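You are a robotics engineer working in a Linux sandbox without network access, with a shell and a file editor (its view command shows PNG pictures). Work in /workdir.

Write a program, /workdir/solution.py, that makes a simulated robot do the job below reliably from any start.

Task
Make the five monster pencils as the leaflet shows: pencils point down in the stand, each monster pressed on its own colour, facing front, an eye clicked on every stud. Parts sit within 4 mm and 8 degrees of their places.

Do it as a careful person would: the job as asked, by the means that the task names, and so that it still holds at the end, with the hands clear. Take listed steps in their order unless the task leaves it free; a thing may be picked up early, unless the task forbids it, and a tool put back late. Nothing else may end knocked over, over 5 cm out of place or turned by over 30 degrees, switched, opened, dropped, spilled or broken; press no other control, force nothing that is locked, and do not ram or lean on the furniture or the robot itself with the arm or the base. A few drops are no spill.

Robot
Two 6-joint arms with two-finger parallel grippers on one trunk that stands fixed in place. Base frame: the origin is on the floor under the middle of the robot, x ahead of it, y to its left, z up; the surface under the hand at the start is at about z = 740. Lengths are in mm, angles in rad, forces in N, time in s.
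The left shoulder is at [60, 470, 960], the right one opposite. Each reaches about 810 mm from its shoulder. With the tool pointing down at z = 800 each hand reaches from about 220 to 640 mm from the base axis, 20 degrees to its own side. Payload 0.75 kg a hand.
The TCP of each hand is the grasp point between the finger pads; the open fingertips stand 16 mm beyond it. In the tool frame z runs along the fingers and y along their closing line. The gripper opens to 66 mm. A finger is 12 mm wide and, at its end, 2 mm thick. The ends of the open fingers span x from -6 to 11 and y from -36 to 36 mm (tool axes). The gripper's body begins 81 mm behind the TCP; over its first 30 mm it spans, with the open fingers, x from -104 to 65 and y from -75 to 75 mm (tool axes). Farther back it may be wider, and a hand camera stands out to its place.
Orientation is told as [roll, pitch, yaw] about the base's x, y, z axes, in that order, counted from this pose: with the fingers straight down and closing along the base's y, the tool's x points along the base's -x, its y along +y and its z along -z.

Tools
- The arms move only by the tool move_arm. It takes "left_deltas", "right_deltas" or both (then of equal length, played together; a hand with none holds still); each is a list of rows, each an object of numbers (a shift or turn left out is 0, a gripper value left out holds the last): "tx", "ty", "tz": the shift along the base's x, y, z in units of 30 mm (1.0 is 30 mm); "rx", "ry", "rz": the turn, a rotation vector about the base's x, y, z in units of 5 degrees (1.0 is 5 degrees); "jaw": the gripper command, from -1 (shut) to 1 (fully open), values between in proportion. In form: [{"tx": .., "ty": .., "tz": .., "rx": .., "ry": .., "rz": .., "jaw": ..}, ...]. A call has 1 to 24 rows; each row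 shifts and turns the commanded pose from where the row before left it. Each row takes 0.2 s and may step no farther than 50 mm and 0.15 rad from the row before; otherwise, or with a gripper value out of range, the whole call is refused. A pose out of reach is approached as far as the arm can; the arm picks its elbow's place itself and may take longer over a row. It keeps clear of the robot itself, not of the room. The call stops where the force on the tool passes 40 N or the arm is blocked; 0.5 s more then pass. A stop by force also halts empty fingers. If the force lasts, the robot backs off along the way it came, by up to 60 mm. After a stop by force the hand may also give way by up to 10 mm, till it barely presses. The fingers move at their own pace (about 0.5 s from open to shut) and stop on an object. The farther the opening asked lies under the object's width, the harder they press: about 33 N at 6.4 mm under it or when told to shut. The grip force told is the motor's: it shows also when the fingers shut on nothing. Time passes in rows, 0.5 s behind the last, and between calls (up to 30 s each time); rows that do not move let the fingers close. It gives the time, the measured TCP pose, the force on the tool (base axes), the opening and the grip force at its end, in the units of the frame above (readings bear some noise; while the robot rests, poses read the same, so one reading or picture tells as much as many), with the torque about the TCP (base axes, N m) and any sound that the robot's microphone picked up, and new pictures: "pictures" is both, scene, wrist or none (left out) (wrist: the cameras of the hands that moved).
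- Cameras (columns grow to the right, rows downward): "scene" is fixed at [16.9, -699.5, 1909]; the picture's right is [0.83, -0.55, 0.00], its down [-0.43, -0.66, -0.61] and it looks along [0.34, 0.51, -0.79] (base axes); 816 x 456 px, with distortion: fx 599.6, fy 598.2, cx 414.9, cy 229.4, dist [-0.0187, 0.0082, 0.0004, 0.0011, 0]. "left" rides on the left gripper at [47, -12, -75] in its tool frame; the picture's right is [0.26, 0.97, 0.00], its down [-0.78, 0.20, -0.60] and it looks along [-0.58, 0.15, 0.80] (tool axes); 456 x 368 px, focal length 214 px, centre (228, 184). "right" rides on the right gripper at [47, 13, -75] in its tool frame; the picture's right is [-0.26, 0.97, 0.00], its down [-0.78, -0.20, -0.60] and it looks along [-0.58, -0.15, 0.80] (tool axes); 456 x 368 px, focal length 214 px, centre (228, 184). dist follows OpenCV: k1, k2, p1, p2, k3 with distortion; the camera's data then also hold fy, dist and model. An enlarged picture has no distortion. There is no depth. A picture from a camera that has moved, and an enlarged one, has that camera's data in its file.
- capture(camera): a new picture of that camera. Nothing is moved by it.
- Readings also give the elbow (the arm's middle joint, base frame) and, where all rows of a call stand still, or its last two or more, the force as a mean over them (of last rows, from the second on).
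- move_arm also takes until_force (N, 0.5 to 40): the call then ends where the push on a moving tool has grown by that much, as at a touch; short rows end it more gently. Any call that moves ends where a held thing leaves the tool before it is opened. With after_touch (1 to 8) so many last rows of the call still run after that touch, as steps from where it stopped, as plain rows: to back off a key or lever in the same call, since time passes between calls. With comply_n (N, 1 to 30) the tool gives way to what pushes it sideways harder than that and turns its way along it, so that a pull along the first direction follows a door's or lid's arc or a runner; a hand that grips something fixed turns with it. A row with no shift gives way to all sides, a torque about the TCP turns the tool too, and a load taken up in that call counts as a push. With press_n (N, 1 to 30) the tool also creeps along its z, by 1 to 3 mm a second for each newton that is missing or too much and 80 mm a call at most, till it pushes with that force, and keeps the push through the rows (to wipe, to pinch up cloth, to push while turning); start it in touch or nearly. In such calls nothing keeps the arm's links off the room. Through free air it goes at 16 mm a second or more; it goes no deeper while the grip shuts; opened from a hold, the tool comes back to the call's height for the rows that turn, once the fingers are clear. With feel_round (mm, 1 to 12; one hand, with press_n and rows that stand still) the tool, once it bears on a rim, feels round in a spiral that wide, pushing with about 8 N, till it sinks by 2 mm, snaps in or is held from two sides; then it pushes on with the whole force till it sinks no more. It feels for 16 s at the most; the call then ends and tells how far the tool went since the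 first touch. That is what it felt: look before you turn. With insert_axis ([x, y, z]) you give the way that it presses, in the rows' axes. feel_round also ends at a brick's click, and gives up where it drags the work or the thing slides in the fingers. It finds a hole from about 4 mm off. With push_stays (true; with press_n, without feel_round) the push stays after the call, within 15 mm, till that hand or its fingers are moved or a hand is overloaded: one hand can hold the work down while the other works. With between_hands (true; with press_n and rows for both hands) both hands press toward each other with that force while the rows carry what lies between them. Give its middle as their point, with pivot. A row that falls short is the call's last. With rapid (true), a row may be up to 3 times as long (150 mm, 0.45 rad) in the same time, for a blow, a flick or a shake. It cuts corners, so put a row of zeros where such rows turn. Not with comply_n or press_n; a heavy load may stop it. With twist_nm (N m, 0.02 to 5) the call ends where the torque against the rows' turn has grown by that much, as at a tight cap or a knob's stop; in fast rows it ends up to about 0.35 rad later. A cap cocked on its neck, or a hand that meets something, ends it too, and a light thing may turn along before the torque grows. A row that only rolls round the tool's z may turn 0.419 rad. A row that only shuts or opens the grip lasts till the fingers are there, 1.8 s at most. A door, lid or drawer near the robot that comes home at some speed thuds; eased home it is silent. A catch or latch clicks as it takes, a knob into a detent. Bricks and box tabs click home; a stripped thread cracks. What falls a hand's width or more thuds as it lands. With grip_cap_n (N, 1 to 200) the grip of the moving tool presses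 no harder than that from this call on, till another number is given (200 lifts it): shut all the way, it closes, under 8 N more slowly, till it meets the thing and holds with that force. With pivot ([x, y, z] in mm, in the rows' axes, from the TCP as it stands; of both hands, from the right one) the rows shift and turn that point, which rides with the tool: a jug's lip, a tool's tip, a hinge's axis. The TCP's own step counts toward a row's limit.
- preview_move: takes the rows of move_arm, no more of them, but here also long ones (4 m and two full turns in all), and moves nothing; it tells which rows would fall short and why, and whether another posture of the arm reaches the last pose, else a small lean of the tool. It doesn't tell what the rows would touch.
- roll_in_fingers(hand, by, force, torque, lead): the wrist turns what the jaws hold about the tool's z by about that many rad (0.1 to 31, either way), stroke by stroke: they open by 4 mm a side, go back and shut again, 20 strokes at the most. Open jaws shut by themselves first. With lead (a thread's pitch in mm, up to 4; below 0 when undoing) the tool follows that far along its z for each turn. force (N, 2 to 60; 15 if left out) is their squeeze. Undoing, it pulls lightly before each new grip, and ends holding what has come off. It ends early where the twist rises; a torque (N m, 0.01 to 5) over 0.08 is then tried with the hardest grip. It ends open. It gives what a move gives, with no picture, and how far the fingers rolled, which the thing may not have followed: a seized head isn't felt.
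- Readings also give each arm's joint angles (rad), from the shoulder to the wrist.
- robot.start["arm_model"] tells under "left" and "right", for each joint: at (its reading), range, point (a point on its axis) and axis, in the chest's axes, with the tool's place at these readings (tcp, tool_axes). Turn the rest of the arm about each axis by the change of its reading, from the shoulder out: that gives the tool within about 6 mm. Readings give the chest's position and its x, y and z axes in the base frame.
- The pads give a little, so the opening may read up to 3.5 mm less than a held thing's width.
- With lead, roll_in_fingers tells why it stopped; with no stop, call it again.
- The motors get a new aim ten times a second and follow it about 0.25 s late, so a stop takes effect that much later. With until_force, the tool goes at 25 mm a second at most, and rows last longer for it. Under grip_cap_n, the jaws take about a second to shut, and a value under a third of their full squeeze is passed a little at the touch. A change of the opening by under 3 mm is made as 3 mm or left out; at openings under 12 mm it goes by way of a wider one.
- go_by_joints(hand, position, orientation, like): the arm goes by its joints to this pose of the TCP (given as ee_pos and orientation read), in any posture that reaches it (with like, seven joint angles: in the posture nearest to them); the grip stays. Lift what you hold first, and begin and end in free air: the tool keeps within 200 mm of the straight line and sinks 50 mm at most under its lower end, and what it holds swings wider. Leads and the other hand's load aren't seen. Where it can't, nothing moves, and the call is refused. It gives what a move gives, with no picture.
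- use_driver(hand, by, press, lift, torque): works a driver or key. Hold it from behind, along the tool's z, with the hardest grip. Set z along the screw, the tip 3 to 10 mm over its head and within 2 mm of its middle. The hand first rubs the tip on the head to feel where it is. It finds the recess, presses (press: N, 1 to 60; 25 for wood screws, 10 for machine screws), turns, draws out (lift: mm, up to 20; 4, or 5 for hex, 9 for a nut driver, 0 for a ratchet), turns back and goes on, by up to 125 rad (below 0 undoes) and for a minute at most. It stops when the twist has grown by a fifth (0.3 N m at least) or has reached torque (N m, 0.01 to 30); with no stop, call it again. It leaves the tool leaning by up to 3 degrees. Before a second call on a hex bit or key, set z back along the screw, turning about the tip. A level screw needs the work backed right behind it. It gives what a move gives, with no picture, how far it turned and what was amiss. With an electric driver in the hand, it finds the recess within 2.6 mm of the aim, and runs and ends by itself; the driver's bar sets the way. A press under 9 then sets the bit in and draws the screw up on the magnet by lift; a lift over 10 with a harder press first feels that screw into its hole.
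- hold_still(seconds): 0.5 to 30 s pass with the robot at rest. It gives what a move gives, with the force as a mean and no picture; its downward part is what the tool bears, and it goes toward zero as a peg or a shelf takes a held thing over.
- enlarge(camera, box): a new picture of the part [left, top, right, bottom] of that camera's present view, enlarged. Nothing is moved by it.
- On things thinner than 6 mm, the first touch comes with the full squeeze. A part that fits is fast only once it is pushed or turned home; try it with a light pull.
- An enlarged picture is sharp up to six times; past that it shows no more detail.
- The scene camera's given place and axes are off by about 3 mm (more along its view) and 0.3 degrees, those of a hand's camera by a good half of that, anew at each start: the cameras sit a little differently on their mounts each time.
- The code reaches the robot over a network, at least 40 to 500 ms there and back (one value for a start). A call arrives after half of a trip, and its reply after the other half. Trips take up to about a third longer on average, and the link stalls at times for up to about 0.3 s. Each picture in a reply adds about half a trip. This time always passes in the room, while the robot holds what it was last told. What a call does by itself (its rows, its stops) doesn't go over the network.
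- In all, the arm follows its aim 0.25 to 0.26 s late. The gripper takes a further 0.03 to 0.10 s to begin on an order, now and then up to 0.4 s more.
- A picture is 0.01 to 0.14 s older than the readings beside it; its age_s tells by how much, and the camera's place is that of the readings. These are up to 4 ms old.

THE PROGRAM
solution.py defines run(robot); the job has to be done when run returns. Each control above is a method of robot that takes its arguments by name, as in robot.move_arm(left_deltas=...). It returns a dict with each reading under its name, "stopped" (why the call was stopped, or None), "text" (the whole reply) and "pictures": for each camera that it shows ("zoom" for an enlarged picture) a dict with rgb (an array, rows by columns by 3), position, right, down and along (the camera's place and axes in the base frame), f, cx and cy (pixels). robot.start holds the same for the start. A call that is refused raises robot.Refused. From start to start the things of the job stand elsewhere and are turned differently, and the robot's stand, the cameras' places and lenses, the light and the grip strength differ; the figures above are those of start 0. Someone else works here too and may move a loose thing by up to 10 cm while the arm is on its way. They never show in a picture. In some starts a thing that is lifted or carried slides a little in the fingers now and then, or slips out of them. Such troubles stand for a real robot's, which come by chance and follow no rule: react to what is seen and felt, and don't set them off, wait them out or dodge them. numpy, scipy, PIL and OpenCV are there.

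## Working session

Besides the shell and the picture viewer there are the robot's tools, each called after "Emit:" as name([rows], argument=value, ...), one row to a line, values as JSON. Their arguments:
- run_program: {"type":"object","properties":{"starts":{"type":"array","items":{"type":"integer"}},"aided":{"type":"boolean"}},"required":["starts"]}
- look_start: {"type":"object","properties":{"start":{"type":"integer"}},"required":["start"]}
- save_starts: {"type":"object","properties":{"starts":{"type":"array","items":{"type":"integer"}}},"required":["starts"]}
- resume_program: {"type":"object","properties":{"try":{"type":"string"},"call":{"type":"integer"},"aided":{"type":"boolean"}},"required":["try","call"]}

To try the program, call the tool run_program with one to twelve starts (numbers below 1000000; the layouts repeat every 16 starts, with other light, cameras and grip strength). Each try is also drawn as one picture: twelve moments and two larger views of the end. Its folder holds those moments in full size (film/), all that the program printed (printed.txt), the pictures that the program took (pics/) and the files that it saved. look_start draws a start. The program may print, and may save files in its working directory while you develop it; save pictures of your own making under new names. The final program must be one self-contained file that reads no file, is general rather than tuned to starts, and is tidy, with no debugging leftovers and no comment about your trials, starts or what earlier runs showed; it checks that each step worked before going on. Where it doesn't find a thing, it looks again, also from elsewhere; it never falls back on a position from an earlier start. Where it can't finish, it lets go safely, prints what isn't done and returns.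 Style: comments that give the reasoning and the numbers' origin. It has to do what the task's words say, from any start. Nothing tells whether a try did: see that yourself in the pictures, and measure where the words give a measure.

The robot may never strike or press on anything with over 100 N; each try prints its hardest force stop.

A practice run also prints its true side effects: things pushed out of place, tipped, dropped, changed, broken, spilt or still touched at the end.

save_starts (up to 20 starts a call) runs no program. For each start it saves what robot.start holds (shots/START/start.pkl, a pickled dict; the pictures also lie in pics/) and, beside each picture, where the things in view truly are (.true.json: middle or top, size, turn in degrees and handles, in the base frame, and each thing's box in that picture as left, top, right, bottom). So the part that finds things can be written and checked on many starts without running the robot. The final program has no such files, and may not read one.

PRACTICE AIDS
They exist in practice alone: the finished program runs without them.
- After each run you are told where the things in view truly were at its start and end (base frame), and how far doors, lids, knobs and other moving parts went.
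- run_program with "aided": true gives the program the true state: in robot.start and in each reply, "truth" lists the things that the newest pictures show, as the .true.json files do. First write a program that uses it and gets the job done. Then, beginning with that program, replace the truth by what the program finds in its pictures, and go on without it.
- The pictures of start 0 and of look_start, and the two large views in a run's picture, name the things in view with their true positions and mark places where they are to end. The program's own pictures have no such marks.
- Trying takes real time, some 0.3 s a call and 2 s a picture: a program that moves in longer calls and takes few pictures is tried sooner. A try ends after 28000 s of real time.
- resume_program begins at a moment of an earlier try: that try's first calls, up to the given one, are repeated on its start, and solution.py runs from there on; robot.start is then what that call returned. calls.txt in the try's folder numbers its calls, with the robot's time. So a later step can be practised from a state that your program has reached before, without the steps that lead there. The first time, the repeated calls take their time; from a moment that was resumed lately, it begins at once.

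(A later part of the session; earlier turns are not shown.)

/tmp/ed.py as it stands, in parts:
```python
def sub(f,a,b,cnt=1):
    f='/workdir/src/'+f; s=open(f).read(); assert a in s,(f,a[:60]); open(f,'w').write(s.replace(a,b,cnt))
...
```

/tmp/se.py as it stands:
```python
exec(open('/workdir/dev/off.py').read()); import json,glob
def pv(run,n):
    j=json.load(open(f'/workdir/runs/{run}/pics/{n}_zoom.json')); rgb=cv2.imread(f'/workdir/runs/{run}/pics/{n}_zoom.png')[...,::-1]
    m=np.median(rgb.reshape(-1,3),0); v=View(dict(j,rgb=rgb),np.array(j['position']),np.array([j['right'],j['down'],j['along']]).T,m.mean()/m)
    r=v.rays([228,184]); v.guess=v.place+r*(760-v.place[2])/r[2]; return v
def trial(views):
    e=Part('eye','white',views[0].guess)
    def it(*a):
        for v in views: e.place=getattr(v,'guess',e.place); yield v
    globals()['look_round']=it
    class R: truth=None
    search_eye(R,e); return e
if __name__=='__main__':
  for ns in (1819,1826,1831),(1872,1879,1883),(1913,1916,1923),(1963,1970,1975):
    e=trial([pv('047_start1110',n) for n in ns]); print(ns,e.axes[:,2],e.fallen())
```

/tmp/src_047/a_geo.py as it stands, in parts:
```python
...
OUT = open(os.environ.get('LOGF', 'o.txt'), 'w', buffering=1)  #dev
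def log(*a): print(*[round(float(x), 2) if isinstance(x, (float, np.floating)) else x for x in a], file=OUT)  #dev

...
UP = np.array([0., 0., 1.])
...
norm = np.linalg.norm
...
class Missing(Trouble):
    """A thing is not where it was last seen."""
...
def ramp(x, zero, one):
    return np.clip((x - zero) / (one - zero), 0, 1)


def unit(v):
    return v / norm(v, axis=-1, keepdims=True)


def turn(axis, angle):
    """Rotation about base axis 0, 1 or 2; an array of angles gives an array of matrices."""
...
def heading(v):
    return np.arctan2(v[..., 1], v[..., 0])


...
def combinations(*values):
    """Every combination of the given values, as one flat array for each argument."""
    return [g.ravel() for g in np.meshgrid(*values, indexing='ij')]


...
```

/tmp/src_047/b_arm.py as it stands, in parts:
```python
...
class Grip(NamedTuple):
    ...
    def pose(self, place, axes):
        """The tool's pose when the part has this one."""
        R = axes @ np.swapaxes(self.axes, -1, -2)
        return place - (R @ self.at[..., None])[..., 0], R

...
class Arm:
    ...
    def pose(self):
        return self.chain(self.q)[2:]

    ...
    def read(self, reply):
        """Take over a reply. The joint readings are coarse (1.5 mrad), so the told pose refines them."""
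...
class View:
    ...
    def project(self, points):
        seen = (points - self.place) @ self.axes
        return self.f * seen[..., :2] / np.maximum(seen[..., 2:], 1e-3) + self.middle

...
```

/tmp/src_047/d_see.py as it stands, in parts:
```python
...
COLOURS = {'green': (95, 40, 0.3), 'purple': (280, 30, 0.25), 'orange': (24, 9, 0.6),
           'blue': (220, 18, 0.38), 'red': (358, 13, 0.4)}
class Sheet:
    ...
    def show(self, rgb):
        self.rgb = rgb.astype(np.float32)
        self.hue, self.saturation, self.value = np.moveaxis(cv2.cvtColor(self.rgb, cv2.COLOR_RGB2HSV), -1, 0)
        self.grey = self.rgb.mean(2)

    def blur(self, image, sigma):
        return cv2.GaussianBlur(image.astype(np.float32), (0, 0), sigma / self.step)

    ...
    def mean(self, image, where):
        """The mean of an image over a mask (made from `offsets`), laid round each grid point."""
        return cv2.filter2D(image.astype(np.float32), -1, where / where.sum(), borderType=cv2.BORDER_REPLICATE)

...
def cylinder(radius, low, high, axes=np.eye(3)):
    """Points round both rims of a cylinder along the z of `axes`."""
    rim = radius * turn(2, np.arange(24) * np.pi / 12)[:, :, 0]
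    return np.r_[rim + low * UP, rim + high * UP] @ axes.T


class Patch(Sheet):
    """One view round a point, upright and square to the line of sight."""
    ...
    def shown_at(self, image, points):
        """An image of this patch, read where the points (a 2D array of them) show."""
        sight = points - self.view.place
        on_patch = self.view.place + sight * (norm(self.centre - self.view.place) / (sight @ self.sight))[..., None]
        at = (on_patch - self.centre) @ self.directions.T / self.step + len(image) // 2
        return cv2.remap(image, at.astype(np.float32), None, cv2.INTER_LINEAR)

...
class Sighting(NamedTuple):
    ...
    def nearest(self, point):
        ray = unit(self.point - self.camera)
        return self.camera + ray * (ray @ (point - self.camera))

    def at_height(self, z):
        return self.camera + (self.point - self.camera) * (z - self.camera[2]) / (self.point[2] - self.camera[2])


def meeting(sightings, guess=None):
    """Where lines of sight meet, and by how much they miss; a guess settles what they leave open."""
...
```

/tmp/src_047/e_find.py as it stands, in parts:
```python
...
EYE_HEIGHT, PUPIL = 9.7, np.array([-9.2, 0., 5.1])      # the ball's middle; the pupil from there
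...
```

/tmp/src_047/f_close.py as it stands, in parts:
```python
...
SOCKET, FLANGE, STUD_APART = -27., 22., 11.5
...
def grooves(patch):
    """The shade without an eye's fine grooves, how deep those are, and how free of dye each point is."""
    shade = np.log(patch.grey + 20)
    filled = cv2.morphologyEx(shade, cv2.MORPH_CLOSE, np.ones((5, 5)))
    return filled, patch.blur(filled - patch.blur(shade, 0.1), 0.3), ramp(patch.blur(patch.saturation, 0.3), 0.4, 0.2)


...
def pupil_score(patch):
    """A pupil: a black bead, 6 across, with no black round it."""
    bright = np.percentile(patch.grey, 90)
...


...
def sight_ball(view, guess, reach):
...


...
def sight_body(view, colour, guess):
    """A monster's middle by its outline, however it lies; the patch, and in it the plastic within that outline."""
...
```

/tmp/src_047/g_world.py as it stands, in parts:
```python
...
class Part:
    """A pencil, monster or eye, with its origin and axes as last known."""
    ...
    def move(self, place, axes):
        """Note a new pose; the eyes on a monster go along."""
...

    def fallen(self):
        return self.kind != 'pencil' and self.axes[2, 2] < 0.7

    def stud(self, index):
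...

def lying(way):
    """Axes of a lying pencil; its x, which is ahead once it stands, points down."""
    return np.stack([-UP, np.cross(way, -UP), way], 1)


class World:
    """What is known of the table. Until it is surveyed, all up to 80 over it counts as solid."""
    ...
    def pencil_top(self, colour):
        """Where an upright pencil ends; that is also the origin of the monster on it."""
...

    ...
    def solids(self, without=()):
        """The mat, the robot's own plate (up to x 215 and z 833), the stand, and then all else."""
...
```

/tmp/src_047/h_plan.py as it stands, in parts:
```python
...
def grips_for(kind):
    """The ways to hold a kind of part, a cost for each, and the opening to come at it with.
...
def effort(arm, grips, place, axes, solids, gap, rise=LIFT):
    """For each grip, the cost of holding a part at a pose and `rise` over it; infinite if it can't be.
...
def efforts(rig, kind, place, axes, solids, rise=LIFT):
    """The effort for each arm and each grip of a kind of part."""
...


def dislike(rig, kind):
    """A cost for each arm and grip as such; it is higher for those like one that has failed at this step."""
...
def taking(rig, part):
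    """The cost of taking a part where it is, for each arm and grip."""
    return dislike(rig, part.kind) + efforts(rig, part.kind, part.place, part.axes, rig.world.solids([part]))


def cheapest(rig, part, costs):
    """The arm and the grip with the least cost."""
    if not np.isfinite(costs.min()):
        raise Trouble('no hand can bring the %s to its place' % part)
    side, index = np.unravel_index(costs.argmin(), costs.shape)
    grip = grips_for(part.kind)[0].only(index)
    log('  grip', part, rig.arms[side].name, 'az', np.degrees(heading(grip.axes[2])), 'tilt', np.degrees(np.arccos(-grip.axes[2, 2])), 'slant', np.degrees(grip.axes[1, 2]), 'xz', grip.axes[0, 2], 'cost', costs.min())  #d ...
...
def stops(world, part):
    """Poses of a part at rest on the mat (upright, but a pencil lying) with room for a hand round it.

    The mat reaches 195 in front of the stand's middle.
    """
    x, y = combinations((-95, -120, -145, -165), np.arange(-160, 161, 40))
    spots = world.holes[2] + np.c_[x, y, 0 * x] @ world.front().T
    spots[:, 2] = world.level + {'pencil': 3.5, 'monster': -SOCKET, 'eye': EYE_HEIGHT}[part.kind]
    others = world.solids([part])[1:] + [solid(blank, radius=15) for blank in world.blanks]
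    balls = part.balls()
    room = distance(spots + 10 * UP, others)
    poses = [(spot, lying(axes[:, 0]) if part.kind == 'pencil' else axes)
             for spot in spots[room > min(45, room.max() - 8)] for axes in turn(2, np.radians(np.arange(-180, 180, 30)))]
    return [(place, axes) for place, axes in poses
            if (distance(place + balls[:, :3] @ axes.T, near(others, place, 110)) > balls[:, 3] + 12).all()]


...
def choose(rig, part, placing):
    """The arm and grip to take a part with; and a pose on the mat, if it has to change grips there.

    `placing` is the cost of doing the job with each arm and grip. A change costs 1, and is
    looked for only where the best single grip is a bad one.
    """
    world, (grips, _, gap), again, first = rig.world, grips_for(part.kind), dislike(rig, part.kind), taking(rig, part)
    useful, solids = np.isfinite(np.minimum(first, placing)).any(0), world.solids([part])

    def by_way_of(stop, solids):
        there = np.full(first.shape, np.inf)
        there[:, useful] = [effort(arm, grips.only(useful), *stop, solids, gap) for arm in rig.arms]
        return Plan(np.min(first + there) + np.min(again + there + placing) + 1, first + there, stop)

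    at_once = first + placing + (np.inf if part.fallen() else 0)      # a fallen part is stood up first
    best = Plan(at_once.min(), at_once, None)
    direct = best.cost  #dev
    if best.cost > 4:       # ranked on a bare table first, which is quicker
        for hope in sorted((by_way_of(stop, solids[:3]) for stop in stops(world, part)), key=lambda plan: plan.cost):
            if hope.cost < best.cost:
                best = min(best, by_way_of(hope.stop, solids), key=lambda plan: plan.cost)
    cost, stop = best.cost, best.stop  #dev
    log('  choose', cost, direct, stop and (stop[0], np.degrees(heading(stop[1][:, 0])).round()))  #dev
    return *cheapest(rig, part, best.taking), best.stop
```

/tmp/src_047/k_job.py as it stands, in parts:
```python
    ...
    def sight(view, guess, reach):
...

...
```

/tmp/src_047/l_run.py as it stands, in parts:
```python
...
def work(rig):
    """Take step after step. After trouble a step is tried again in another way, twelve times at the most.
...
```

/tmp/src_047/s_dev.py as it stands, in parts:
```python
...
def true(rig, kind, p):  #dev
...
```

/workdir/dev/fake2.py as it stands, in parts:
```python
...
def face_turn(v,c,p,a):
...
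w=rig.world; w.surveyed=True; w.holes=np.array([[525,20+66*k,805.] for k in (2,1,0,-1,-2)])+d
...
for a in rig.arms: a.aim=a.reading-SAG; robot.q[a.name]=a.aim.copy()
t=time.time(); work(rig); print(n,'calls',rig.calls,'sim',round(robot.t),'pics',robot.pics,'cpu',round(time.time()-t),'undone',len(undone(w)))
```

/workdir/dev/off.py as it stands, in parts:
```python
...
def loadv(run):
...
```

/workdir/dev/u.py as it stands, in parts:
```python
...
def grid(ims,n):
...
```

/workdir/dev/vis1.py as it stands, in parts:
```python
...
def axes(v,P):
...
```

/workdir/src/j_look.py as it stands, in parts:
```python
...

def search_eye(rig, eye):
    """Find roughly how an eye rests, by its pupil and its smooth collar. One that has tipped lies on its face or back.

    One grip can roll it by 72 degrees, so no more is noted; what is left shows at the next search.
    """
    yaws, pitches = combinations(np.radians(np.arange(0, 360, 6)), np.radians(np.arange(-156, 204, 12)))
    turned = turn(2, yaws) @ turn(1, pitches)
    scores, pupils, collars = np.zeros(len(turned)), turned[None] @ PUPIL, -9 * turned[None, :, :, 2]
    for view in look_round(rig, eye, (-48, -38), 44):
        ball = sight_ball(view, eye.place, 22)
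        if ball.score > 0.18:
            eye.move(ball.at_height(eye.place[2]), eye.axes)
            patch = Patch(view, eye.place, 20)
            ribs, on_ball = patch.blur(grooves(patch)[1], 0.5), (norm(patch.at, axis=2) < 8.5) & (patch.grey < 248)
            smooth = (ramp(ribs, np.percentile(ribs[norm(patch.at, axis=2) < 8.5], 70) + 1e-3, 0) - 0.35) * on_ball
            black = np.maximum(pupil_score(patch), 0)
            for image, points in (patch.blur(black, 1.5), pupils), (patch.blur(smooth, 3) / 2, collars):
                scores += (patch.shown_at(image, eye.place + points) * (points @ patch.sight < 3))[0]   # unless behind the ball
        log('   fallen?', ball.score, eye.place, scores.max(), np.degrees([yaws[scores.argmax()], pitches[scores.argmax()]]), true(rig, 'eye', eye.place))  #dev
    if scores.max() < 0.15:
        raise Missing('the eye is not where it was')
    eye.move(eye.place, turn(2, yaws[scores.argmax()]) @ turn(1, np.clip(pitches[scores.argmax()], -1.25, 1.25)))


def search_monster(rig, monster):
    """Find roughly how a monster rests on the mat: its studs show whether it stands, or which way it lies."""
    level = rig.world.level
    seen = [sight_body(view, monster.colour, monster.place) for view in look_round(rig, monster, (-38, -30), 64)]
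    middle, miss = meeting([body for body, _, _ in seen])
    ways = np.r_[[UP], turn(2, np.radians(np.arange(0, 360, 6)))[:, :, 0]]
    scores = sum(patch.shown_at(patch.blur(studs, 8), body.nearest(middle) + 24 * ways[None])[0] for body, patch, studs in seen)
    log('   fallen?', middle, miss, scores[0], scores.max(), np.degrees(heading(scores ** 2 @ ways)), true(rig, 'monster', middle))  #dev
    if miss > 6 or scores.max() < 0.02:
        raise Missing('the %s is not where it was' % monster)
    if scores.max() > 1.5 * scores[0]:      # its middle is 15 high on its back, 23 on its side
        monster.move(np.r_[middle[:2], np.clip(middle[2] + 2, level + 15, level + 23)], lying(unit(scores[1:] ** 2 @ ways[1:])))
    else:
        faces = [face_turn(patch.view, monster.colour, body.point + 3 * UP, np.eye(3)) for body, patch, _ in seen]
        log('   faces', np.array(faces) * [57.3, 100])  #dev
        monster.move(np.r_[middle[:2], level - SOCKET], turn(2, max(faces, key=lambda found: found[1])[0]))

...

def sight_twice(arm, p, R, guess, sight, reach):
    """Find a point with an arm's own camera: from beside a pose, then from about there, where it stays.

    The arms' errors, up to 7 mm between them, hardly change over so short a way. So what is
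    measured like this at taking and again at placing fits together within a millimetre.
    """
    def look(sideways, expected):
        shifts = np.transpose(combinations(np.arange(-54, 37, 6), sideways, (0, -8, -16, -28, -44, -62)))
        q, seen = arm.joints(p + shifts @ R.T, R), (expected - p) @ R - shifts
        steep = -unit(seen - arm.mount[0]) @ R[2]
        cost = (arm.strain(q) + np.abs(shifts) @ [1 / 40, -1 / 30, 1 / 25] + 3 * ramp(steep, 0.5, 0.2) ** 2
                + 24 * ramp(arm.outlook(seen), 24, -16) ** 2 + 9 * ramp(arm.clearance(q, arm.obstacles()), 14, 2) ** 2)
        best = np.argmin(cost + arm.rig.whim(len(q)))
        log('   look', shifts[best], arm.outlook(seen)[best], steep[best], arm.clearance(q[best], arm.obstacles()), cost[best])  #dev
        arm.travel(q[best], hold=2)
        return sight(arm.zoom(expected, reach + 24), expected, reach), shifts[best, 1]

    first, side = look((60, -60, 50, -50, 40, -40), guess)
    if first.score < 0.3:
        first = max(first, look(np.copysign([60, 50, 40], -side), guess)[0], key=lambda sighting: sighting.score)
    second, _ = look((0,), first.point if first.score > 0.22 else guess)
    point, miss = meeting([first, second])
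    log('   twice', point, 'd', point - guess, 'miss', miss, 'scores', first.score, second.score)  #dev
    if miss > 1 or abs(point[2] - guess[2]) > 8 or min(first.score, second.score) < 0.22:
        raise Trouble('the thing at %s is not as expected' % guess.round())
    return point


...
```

View /tmp/s1.png

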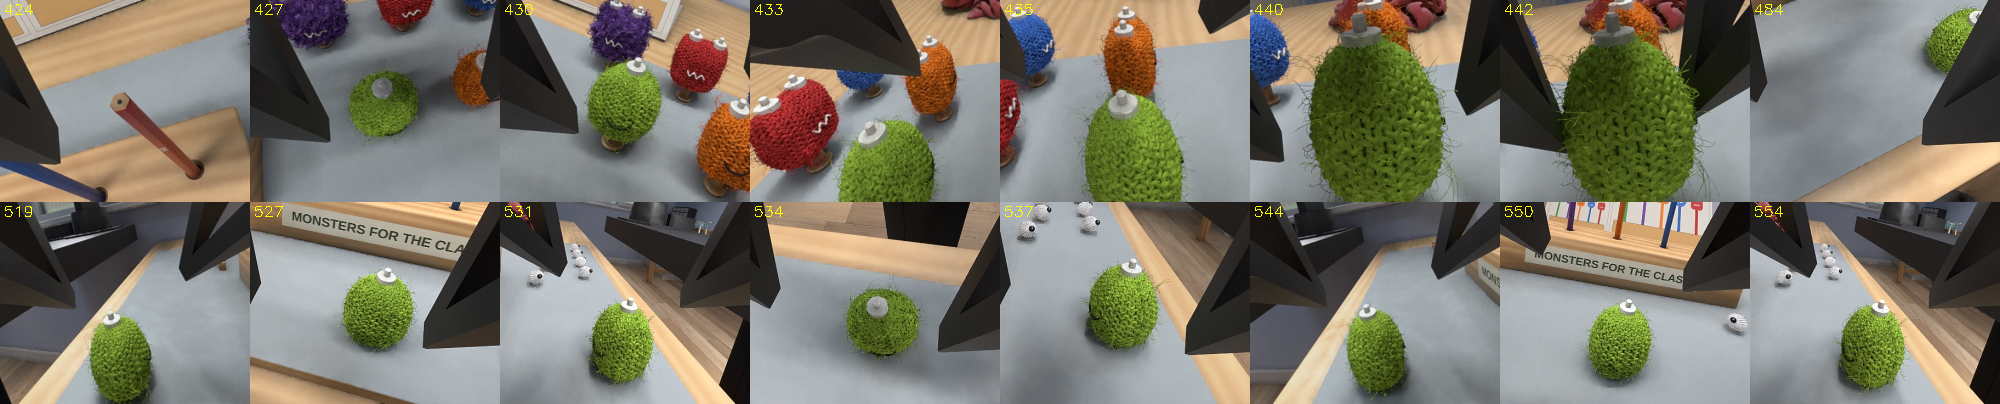

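```bash
cd /workdir && python3 - <<'EOF'
exec(open('/workdir/dev/ed.py').read())
s=open('/workdir/src/j_look.py').read()
a=s.index('def search_eye('); b=s.index('def sight_twice(')
s=s[:a]+'''def search_eye(rig, eye):
    """Find roughly how an eye rests: by its pupil, its smooth collar and that collar's edge beside the ball.

    One grip can roll it by 72 degrees, so no more is noted; what is left shows at the next search.
    """
    yaws, pitches, rolls = np.radians(combinations(np.arange(0, 360, 10), np.arange(0, 157, 12), np.arange(0, 360, 10)))
    turned = turn(2, yaws) @ turn(1, pitches) @ turn(2, rolls)
    pupils, collars = turned[None] @ PUPIL, -9 * turned[None, :, :, 2]
    rims, scores = np.moveaxis(turned @ cylinder(6.3, -EYE_HEIGHT, 0)[:24].T, 2, 0), np.zeros(len(turned))
    for view in look_round(rig, eye, (-48, -38), 44):
        ball = sight_ball(view, eye.place, 22)
        if ball.score > 0.18:
            eye.move(ball.at_height(eye.place[2]), eye.axes)
            patch = Patch(view, eye.place, 20)
            (shade, ribs, _), far = grooves(patch), norm(patch.at, axis=2)
            ribs, black = patch.blur(ribs, 0.5), np.maximum(pupil_score(patch), 0)
            smooth = (ramp(ribs, np.percentile(ribs[far < 8.5], 70) + 1e-3, 0) - 0.35) * (far < 8.5) * (patch.grey < 248)
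            for image, points in (patch.blur(black, 1.5), pupils), (patch.blur(smooth, 3) / 2, collars):
                scores += (patch.shown_at(image, eye.place + points) * (points @ patch.sight < 3))[0]   # unless behind the ball
            edge = ramp(norm(np.gradient(patch.blur(shade, 0.3), patch.step), axis=0), 0.03, 0.15)
            edge = (edge - edge[(far > 10.2) & (far < 12)].mean()) * (far > 10.2)
            scores += 2 * patch.shown_at(patch.blur(edge, 0.5), eye.place + rims).mean(0)
        log('   fallen?', ball.score, eye.place, scores.max(), np.degrees([yaws, pitches, rolls])[:, scores.argmax()], true(rig, 'eye', eye.place))  #dev
    best = scores.argmax()
    if scores[best] < 0.15:
        rig.world.blanks.append(eye.place)
        raise Missing('the eye is not where it was')
    eye.move(eye.place, turn(2, yaws[best]) @ turn(1, min(pitches[best], 1.25)) @ turn(2, rolls[best]))


def search_monster(rig, monster):
    """Find roughly how a monster rests on the mat: its studs show whether it stands, or which way it lies.

    No hand can look at it from the stand's side, so that is where a mouth is that doesn't show.
    """
    level = rig.world.level
    seen = [sight_body(view, monster.colour, monster.place) for view in look_round(rig, monster, (-38, -30), 64)]
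    middle, miss = meeting([body for body, _, _ in seen])
    ways = np.r_[[UP], turn(2, np.radians(np.arange(0, 360, 6)))[:, :, 0]]
    scores = sum(patch.shown_at(patch.blur(studs, 8), body.nearest(middle) + 24 * ways[None])[0] for body, patch, studs in seen)
    log('   fallen?', middle, miss, scores[0], scores.max(), np.degrees(heading(scores ** 2 @ ways)), true(rig, 'monster', middle))  #dev
    if miss > 6 or scores.max() < 0.02:
        raise Missing('the %s is not where it was' % monster)
    if scores.max() > 1.5 * scores[0]:      # its middle is 15 high on its back, 23 on its side
        monster.move(np.r_[middle[:2], np.clip(middle[2] + 2, level + 15, level + 23)], lying(unit(scores[1:] ** 2 @ ways[1:])))
    else:
        faces = [face_turn(patch.view, monster.colour, body.point + 3 * UP, np.eye(3)) for body, patch, _ in seen]
        log('   faces', np.array(faces) * [57.3, 100])  #dev
        angle, plain = max(faces, key=lambda found: found[1])
        monster.move(np.r_[middle[:2], level - SOCKET], turn(2, angle if plain > 0.12 else np.pi))


def inspect_loose(rig, part):
    """Find a loose monster's or eye's pose. One that the survey left in doubt may have fallen or turned away."""
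    search, inspect = (search_eye, inspect_eye) if part.kind == 'eye' else (search_monster, inspect_monster)
    searched = part.doubt > 0.4
    try:
        if searched:
            search(rig, part)
        if not part.awry():
            inspect(rig, part)
    except (Missing, Unseen) as trouble:
        rig.world.blanks += [part.place] * (part.kind == 'eye' and (not searched or isinstance(trouble, Unseen)))
        raise Missing(trouble) from trouble
    part.known, part.doubt = True, float(part.awry())


'''+s[b:]
open('/workdir/src/j_look.py','w').write(s)
sub('g_world.py','''        return self.kind != 'pencil' and self.axes[2, 2] < 0.7
''','''        """An eye can rest on its ball and its collar's rim from a tilt of about 35 degrees on."""
        return self.kind != 'pencil' and self.axes[2, 2] < 0.87

    def awry(self):
        """Whether it has to be set down anew before it can be measured: it has fallen, or its mouth can't be seen."""
        return self.fallen() or self.kind == 'monster' and faces_away(self.axes)
''')
sub('g_world.py','''def lying(way):''','''def faces_away(axes):
    """Whether a standing monster with these axes is turned from the robot by over 130 degrees."""
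    return axes[0, 0] < -0.64


def lying(way):''')
sub('h_plan.py','''    """The cost of taking a part where it is, for each arm and grip."""
    return dislike(rig, part.kind) + efforts(rig, part.kind, part.place, part.axes, rig.world.solids([part]))
''','''    """The cost of taking a part where it is, for each arm and grip.

    A fallen one is gripped level and square to its axis, or a pad would meet its collar or studs first.
    """
    costs = dislike(rig, part.kind) + efforts(rig, part.kind, part.place, part.axes, rig.world.solids([part]))
    if part.fallen():
        across = unit(np.cross(UP, part.axes[:, 2])) @ part.axes
        costs += 12 * (1 - (grips_for(part.kind)[0].axes[:, 1] @ across) ** 2)
    return costs
''')
sub('h_plan.py','''    The mat reaches 195 in front of the stand's middle.
''','''    The mat reaches 195 in front of the stand's middle. A monster's mouth has to stay in sight.
''')
sub('h_plan.py','''    poses = [(spot, lying(axes[:, 0]) if part.kind == 'pencil' else axes)
             for spot in spots[room > min(45, room.max() - 8)] for axes in turn(2, np.radians(np.arange(-180, 180, 30)))]
''','''    turned = [axes for axes in turn(2, np.radians(np.arange(-180, 180, 30))) if part.kind != 'monster' or not faces_away(axes)]
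    poses = [(spot, lying(axes[:, 0]) if part.kind == 'pencil' else axes)
             for spot in spots[room > min(45, room.max() - 8)] for axes in turned]
''')
sub('h_plan.py',"(np.inf if part.fallen() else 0)      # a fallen part is stood up first","(np.inf if part.awry() else 0)")
EOF
python3 build.py && cat > /tmp/se2.py <<'EOF'
__name__='x'; exec(open('/tmp/se.py').read())
ims=[]
def draw(views,e,places):
    for v,pl in zip(views,places):
        im=v.rgb[...,::-1].copy()
        for p in v.project(pl+cylinder(6.3,-EYE_HEIGHT,0)[:24]@e.axes.T): cv2.circle(im,tuple(int(x) for x in p),2,(0,0,255),-1)
        cv2.circle(im,tuple(int(x) for x in v.project(pl+e.axes@PUPIL)),4,(0,255,0),-1); c=v.project(pl).astype(int).clip(90,[366,278])
        ims.append(im[c[1]-90:c[1]+90,c[0]-90:c[0]+90])
sets=[[pv('047_start1110',n) for n in ns] for ns in ((1819,1826,1831),(1872,1879,1883),(1913,1916,1923),(1963,1970,1975))]
for run in '042_start184','042_start197','043_start209','043_start210':
    L=[v for v in loadv(run) if v.tag.startswith('search white')]; cur=[]
    for v in L:
        T=[t for t in v.truth if t['name'].endswith('eye')]
        if not T: continue
        t=min(T,key=lambda t:norm(v.project(np.array(t['centre']))-[228,184])); v.guess=np.array(t['centre'],float); v.t=(t['yaw']+90,t['tilt'],t['centre'])
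        el=-unit(v.guess-v.place)[2]
        if 0.5<el<0.8 and norm(v.guess-v.place)>120: cur.append(v)
        else: cur=[]
        if len(cur)==3: sets.append(cur); cur=[]
_log=log; log=lambda *a:None; rig_=type('R',(),dict(truth=None,world=World()))
for views in sets[:12]:
    e=Part('eye','white',views[0].guess); places=[]
    def it(*a):
        for v in views: e.place=v.guess; yield v; places.append(e.place)
    look_round=it
    try: search_eye(rig_,e)
    except Missing: print('missing')
    print(np.degrees(np.arccos(e.axes[2,2])).round(),e.fallen(),getattr(views[0],'t',None)); draw(views,e,places)
cv2.imwrite('/tmp/s2.png',grid(ims,9))
EOF
cat > /tmp/pl.py <<'EOF'
import sys; sys.argv=['x','8']; src=open('/workdir/dev/fake2.py').read(); exec(src[:src.index('t=time.time(); work(rig)')]); OUT=sys.stdout
for c in COLOURS:
    w.pencils[c].move(w.pencil_top(c)-87.5*UP,np.eye(3)); w.pencils[c].placed=True
    if c!='red': w.monsters[c].move(w.pencil_top(c),np.eye(3))
w.eyes[0].move(np.array([442,-112,758.7]),np.eye(3)); m=w.monsters['red']
for x in 452,440,425:
  for az in -90,-102,-78,90,0,180:
    m.move(np.array([x,-63,765.]),lying(turn(2,np.radians(az))[:,0])); g=grips_for('monster')[0]
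    print(x,az,taking(rig,m).min(),[min(effort(a,g,m.place,m.axes,w.solids([m]),gap).min() for a in rig.arms).round(1) for gap in (52,48)])
m.move(np.array([379,15,776.]),turn(2,np.pi)); t=time.time(); print(m.awry(),choose(rig,m,efforts(rig,'monster',w.pencil_top('red'),np.eye(3),w.solids([m,w.pencils['red']]),66))[2],time.time()-t)
EOF
(python3 /tmp/se2.py > /tmp/se2.out 2>&1 & python3 /tmp/pl.py; wait; cat /tmp/se2.out)
```

```text
452 -90 inf [np.float64(inf), np.float64(inf)]
452 -102 inf [np.float64(inf), np.float64(3.0)]
452 -78 inf [np.float64(inf), np.float64(inf)]
452 90 inf [np.float64(inf), np.float64(inf)]
452 0 inf [np.float64(inf), np.float64(inf)]
452 180 1.8142911376670288 [np.float64(0.3), np.float64(0.3)]
440 -90 inf [np.float64(2.6), np.float64(1.3)]
440 -102 2.33993843906535 [np.float64(0.5), np.float64(0.4)]
440 -78 inf [np.float64(inf), np.float64(inf)]
440 90 inf [np.float64(3.5), np.float64(2.1)]
440 0 inf [np.float64(inf), np.float64(inf)]
440 180 1.0270410691082503 [np.float64(0.3), np.float64(0.3)]
425 -90 0.9603932438551153 [np.float64(0.3), np.float64(0.3)]
425 -102 1.3826241193365014 [np.float64(0.5), np.float64(0.4)]
425 -78 2.713672619392646 [np.float64(0.5), np.float64(0.4)]
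425 90 0.8931955489050427 [np.float64(0.6), np.float64(0.6)]
425 0 inf [np.float64(inf), np.float64(inf)]
425 180 0.6324050479499267 [np.float64(0.3), np.float64(0.3)]
  choose 2.83 inf (array([405., -20., 776.]), np.float64(-90.0))
  grip red monster right az 180.0 tilt 34.0 slant 0.0 xz -0.56 cost 0.74
True (array([405., -20., 776.]), array([[ 0.,  1.,  0.],
       [-1.,  0.,  0.],
       [ 0.,  0.,  1.]])) 1.9767279624938965
72.0 True None
72.0 True None
72.0 True None
72.0 True None
36.0 True (204.0, 153, [342.0, -57.0, 758.0])
72.0 True (34.0, 71, [356.0, 78.0, 757.0])
48.0 True (-63.0, 180, [369.0, -14.0, 758.0])
72.0 True (5.0, 72, [368.0, -13.0, 757.0])
48.0 True (237.0, 180, [343.0, 123.0, 758.0])
```

View /tmp/s2.png

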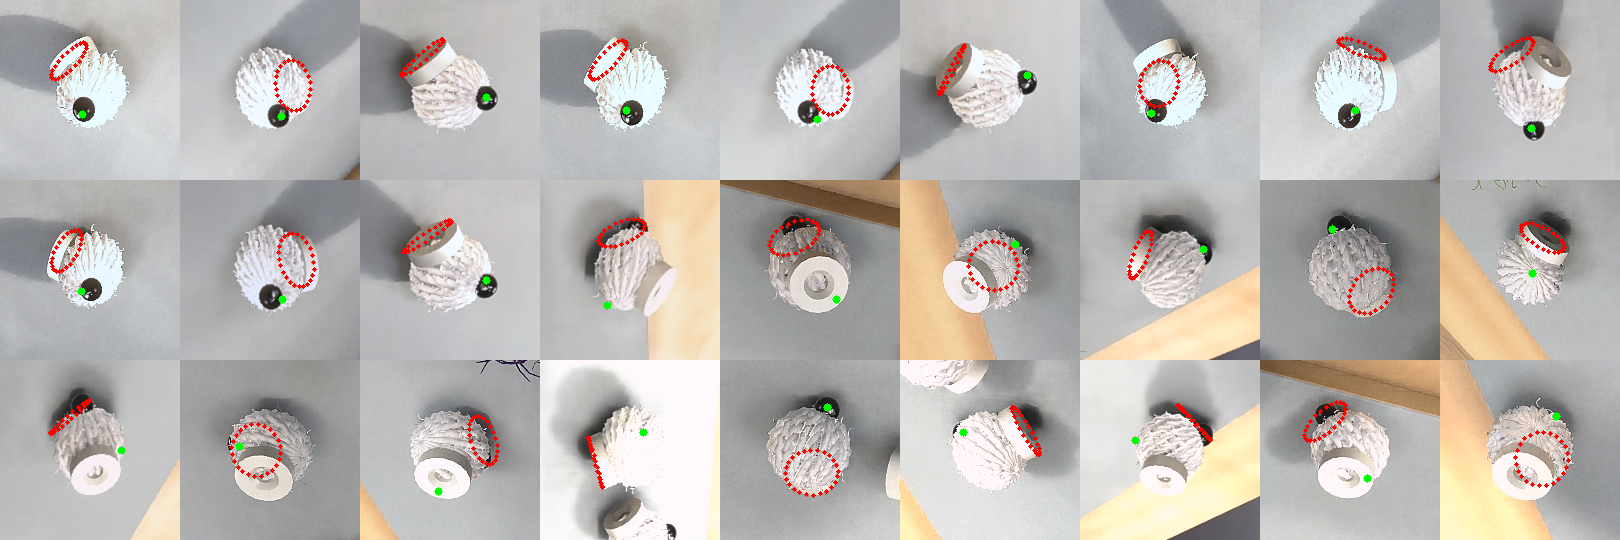

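```bash
cd /workdir && python3 - <<'EOF'
exec(open('/workdir/dev/ed.py').read())
sub('j_look.py','''            edge = (edge - edge[(far > 10.2) & (far < 12)].mean()) * (far > 10.2)
''','''            beside = (far > 10.2) & (cv2.erode(patch.grey, np.ones((15, 15))) > 0.3 * np.median(patch.grey))     # not the pupil's
            edge = (edge - edge[(far > 10.2) & (far < 12)].mean()) * beside
''')
sub('j_look.py','cylinder(6.3, -EYE_HEIGHT, 0)','cylinder(7, -EYE_HEIGHT, 0)')
sub('j_look.py','np.arange(0, 157, 12)','np.arange(0, 181, 12)')
EOF
python3 build.py; cat > /tmp/se3.py <<'EOF'
s=open('/tmp/se2.py').read(); exec(s[:s.index('for views in sets[:12]')].replace('cylinder(6.3','cylinder(7'))
import inspect,re
src=open('/workdir/src/j_look.py').read(); src=src[src.index('def search_eye('):src.index('def search_monster(')].replace('min(pitches[best], 1.25)','pitches[best]')
for w in (0,1,2):
  exec(src.replace('scores += 2 *','scores += %g *'%w))
  for views in sets[:9]:
    e=Part('eye','white',views[0].guess); places=[]
    def it(*a):
        for v in views: e.place=v.guess; yield v; places.append(e.place)
    look_round=it
    try: search_eye(rig_,e)
    except Missing: print('missing')
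    print(np.degrees(np.arccos(e.axes[2,2])).round(),np.degrees(heading(e.axes[:,2])).round(),getattr(views[0],'t',[0,0])[1],end=' | '); draw(views,e,places)
  print()
cv2.imwrite('/tmp/s2.png',grid(ims,9))
EOF
python3 /tmp/se3.py; sed -n 205,400p src/b_arm.py; grep -n "^def tool" -A10 src/a_geo.py
```

```text
48.0 50.0 0 | 36.0 60.0 0 | 36.0 30.0 0 | 36.0 60.0 0 | 168.0 -30.0 153 | 72.0 -130.0 71 | 156.0 70.0 180 | 108.0 -70.0 72 | 156.0 140.0 180 | 
72.0 -150.0 0 | 84.0 -160.0 0 | 84.0 -140.0 0 | 84.0 -140.0 0 | 156.0 -30.0 153 | 72.0 -150.0 71 | 180.0 0.0 180 | 72.0 -170.0 72 | 84.0 -170.0 180 | 
60.0 -150.0 0 | 84.0 -160.0 0 | 84.0 -140.0 0 | 84.0 -140.0 0 | 156.0 -30.0 153 | 72.0 -150.0 71 | 180.0 0.0 180 | 72.0 -170.0 72 | 84.0 -170.0 180 | 
    def route(self, goal, solids):
        """Corners of a clear way in joint space: straight, or by random poses above the two ends."""
        ends = np.array([self.q, goal])
        at_ends = self.clearance(ends, solids)
        tcp = self.chain(ends)[2]

        def clear(q0, q1, strict):
            # 22 mm covers the arm's lag and sag; next to an end the room there has to do
            way = self.between(q0, q1, 14)
            from_ends = norm(self.chain(way)[2][:, None] - tcp, axis=2)
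            wanted = np.minimum((at_ends - 3 + 0.25 * strict * from_ends).min(1), 12 + 10 * strict)
            return (self.clearance(way, solids) > wanted).all()

        if clear(*ends, 1):
            return [goal]
        rng = np.random.default_rng(self.rig.calls)
        trees = [[[ends[0]]], [[ends[1]]]]
        for attempt in range(900):
            k, strict, wild = attempt % 2, ramp(attempt, 700, 60), rng.random()
            branch = trees[k][rng.integers(len(trees[k]))] if attempt % 6 > 1 and attempt > 30 else trees[k][0]
            _, _, p, R = self.chain(branch[-1])
            via = self.joints(p + rng.uniform([-120, -60, 0], [30, 60, 140]) * [wild, wild, 1],
                              rotation(rng.normal(0, 0.15 * wild, 3)) @ R)
            if np.isnan(via[0]) or attempt % 5 == 4:
                via = branch[-1] + rng.uniform(0.1, 0.7, 6) * (PARKED - branch[-1])
            if not clear(branch[-1], via, strict):
                continue
            trees[k].append(branch + [via])
            for far in trees[1 - k][:1] + trees[1 - k][1:][-3:]:
                if clear(via, far[-1], strict):
                    corners = trees[k][-1] + far[::-1]
                    if attempt > 60: log('  route attempts', attempt)  #dev
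                    return (corners[::-1] if k else corners)[1:]
        raise Trouble('no clear way for the %s arm' % self.name)

    # -- moving

    def send(self, aims, hold=0, jaw=None, **options):
        """Play joint aims as rows, then `hold` still rows. Gives the last reply."""
        _, _, p, R = self.chain(np.array([self.aim, *aims]))
        rows = []
        if len(aims):
            steps = np.c_[np.diff(p, axis=0) / 30, np.degrees(turn_between(R[:-1], R[1:])) / 5]
            rows = [dict(zip(('tx', 'ty', 'tz', 'rx', 'ry', 'rz'), step)) for step in steps.tolist()]
        rows += [{'tx': 0.} for _ in range(hold)]
        if jaw is not None:
            rows[0]['jaw'] = float(np.clip(2 * jaw / OPEN - 1, -1, 1))
        for first in range(0, len(rows), 24):
            reply = self.rig.call('move_arm', **{self.name + '_deltas': rows[first:first + 24]}, **options)
            if reply['stopped']:        # the robot then takes the measured pose as the commanded one
                self.aim, self.slack = self.reading.copy(), np.zeros(6)
                raise Trouble('the %s arm was stopped: %s' % (self.name, reply['stopped']))
        if len(aims):
            self.aim = aims[-1].copy()
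        return reply

    def follow(self, way, step, anew=False, **options):
        """Go through true joint angles. Each aim leads its joint by half the play, so none lags.

        A short move keeps the sag that the arm has now; a long one (`anew`) starts from the usual.
        """
        hang = -SAG if anew else self.aim - self.reading - self.slack
        slack, last, aims = self.slack, self.q, [self.aim]
        for q, size in zip(way, np.broadcast_to(step, len(way))):
            slack, last = np.clip(slack + 6 * (q - last), -PLAY / 2, PLAY / 2), q
            aims += list(self.between(aims[-1], q - self.offset + hang + slack, min(size, 28)))
        reply = self.send(aims[1:], **options)
        self.slack = slack
        return reply

    def travel(self, goal, without=(), **options):
        """Go to joint angles by a clear way, slowly where things are near."""
        if np.isnan(goal).any():
            raise Trouble('the %s arm cannot reach its goal' % self.name)
        solids = self.obstacles(without)
        corners = [self.q] + self.route(goal, solids)
        way = np.concatenate([self.between(a, b, 24) for a, b in zip(corners, corners[1:])])
        room = self.clearance(way, solids)
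        log('  travel', self.name, self.chain(goal)[2], len(corners) - 2, 'room', room.min())  #dev
        self.follow(way, np.clip(0.6 * room, 8, 28), anew=True, **options)
        if np.abs(self.aim - self.reading).max() > 0.07: log('   lag', (self.aim - self.reading) * 1000, self.reading * 10)  #dev
        (_, _, p, R), (_, _, aimed, turned) = self.chain(self.reading), self.chain(self.aim)
        if norm(aimed - p) > 40 or norm(turn_between(R, turned)) > 0.17:     # twice the most lag: a row fell short
            self.aim, self.slack = self.reading - SAG, np.zeros(6)
            raise Trouble('the %s arm did not get where it was sent' % self.name)

    def straight(self, p, R):
        """Joint angles along a straight line of the tool, about every 5 mm."""
        p0, R0 = self.pose()
        swing = turn_between(R0, R)
        share = np.linspace(0, 1, int(max(norm(p - p0) / 5, norm(swing) / 0.03)) + 2)[1:, None]
        return self.joints(p0 + share * (p - p0), rotation(share * swing) @ R0)

    def slide(self, p, R=None, step=10, **options):
        """Move the tool straight to a pose, `step` mm a row."""
        way = self.straight(p, self.pose()[1] if R is None else R)
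        if np.isnan(way).any() or np.abs(np.diff(np.r_[[self.q], way], axis=0)).max() > 0.4:
            raise Trouble('the %s arm cannot go straight there' % self.name)
        stride = max(1, int(step / 8))
        return self.follow(way[::-stride][::-1], 1.6 * step, **options)

    def retreat(self, shift):
        """Move the tool straight by so much, or as far as it reaches."""
        p, R = self.pose()
        way = self.straight(p + shift, R)
        way = way[np.logical_and.accumulate(np.abs(np.diff(np.r_[[self.q], way], axis=0)).max(1) < 0.2)]
        self.follow(way, 13, hold=1)

    def nudge(self, point, target, R, within, sink=0.):
        """One correction of a point of the tool toward a target, by the readings.

        A joint that has to reverse first crosses its play, which is uncertain; so this uses the
        set of joints that promises the least miss, in units of `within`, that doubt counted in.
        With `sink`, the shoulder lowers the aim by so much while the others keep the line.
        """
        J, within = self.jacobian(self.q, point), np.array(within)
        miss = np.r_[target - self.where(point), turn_between(self.pose()[1], R)]
        used, drive = np.array(list(itertools.product((0., 1.), repeat=6))), np.zeros(6)
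        if sink:
            drive[1] = sink / -J[2, 1]
            used, miss, within[2] = used[used[:, 1] == 0], miss - J @ drive, np.inf
            drive[1] += 0.8 * (np.sign(sink) * PLAY[1] / 2 - self.slack[1])
        J, miss = J / within[:, None], miss / within
        Js = J * used[:, None]
        moves = np.linalg.solve(np.swapaxes(Js, 1, 2) @ Js + 100 * np.eye(6), (miss @ Js)[..., None])[..., 0]
        cross = (np.sign(moves) * PLAY / 2 - self.slack) * used
        doubt = norm(J, axis=0) * (0.12 * np.abs(cross) + 0.15 * np.abs(moves))
        best = np.argmin(((moves @ J.T - miss) ** 2 + doubt ** 2).sum(1))
        change, before, slack = drive + moves[best] + 0.7 * cross[best], self.reading, self.slack
        reply = self.send(self.between(self.aim, self.aim + change, 20), hold=1)
        went = self.reading - before
        self.slack = np.where((np.abs(went) > 2e-3) & (went * change > 0), np.sign(change) * PLAY / 2,
                              np.clip(slack + change - went, -PLAY / 2, PLAY / 2))
        return reply

    def settle(self, point, target, R, within, tries):
        """Correct till the miss (three shifts, three turns) is within bounds, or the tries are used up."""
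        for attempt in range(tries + 1):
            miss = np.r_[target - self.where(point), turn_between(self.pose()[1], R)]
            if (np.abs(miss) < within).all() or attempt == tries:
                log('   settle', self.name, attempt, miss[:3], np.degrees(miss[3:]))  #dev
                return
            self.nudge(point, target, R, within)

    def drift(self, point):
        """How the tool turns for each mm that a point of it sinks while the wrist's joints rest."""
        J = self.jacobian(self.q, point)
        return J[3:, :3] @ np.linalg.solve(J[:3, :3], -UP)

    def give(self, point):
        """How far the shoulder gives for each newton that pushes a point of the tool upward."""
        return GIVE[1] * -self.jacobian(self.q, point)[2, 1]

    def lag(self, point):
        """The shoulder's lag behind its aim, as a push downward at a point of the tool; friction is in it."""
        return (self.aim - self.reading)[1] / self.give(point)

    def relax(self, point, friction):
        """Aim at where the arm is, so that it pushes no more and stays when it lets go.

        `friction` is the lag at which the arm sank through free air.
        """
        self.slack, hang = np.array([0, PLAY[1] / 6, 0, 0, 0, 0]), -SAG
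        hang[1] = friction * self.give(point) - PLAY[1] / 3
        self.send(self.between(self.aim, self.reading + hang, 20), hold=1)

    def draw(self, point, way, far):
        """Raise a point of the tool by `far` along a line, keeping to it by the readings.

        A part that has clicked is never pulled: it would bring its pencil along.
        """
        start, R = self.where(point), self.pose()[1]
        for _ in range(int(far / 6) + 4):
            risen = self.where(point)[2] - start[2]
            if risen > far or self.held and self.rig.clicked():
                break
            self.nudge(point, start + way * (risen + 5) / way[2], R, (0.6, 0.6, 1, 0.012, 0.012, 0.03), -6)
            log('    draw', self.where(point) - start - way * (self.where(point)[2] - start[2]) / way[2], self.where(point)[2] - start[2], np.degrees(turn_between(R, self.pose()[1])), self.force)  #dev

    def fingers(self, gap, **options):
        return self.send([], hold=4, jaw=gap, **options)

    def park(self):
        if norm(self.q - PARKED) > 0.2:
            self.travel(PARKED)

    # -- its camera

    def view(self, picture, reading=None):
        _, _, p, R = self.chain(self.q if reading is None else reading + self.offset)
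        view = View(picture, p + R @ self.mount[0], R @ self.mount[1], self.balance)
        balls = hand_balls(self.side, self.gap)[:48]
        for finger in balls[0::2], balls[1::2]:
            skin = finger[:, None, :3] + (finger[:, None, 3:] + 1) * np.r_[np.eye(3), -np.eye(3)]
            outline = np.clip(view.project(p + skin.reshape(-1, 3) @ R.T), -9999, 9999)
            cv2.fillConvexPoly(view.open, cv2.convexHull(outline.astype(np.int32)), 0)
70:def tool(azimuth, tilt, roll=0):
71-    """Tool axes, from degrees: the fingers lean `tilt` from straight down toward `azimuth`.
72-
73-    With roll 0 they close level and the hand's camera is on the underside.
74-    """
75-    a, t, r = (np.radians(x) for x in (azimuth, tilt, roll))
76-    return turn(2, a) @ turn(1, -t) @ DOWNWARD @ turn(2, r)
77-
78-
79-def heading(v):
80-    return np.arctan2(v[..., 1], v[..., 0])
```

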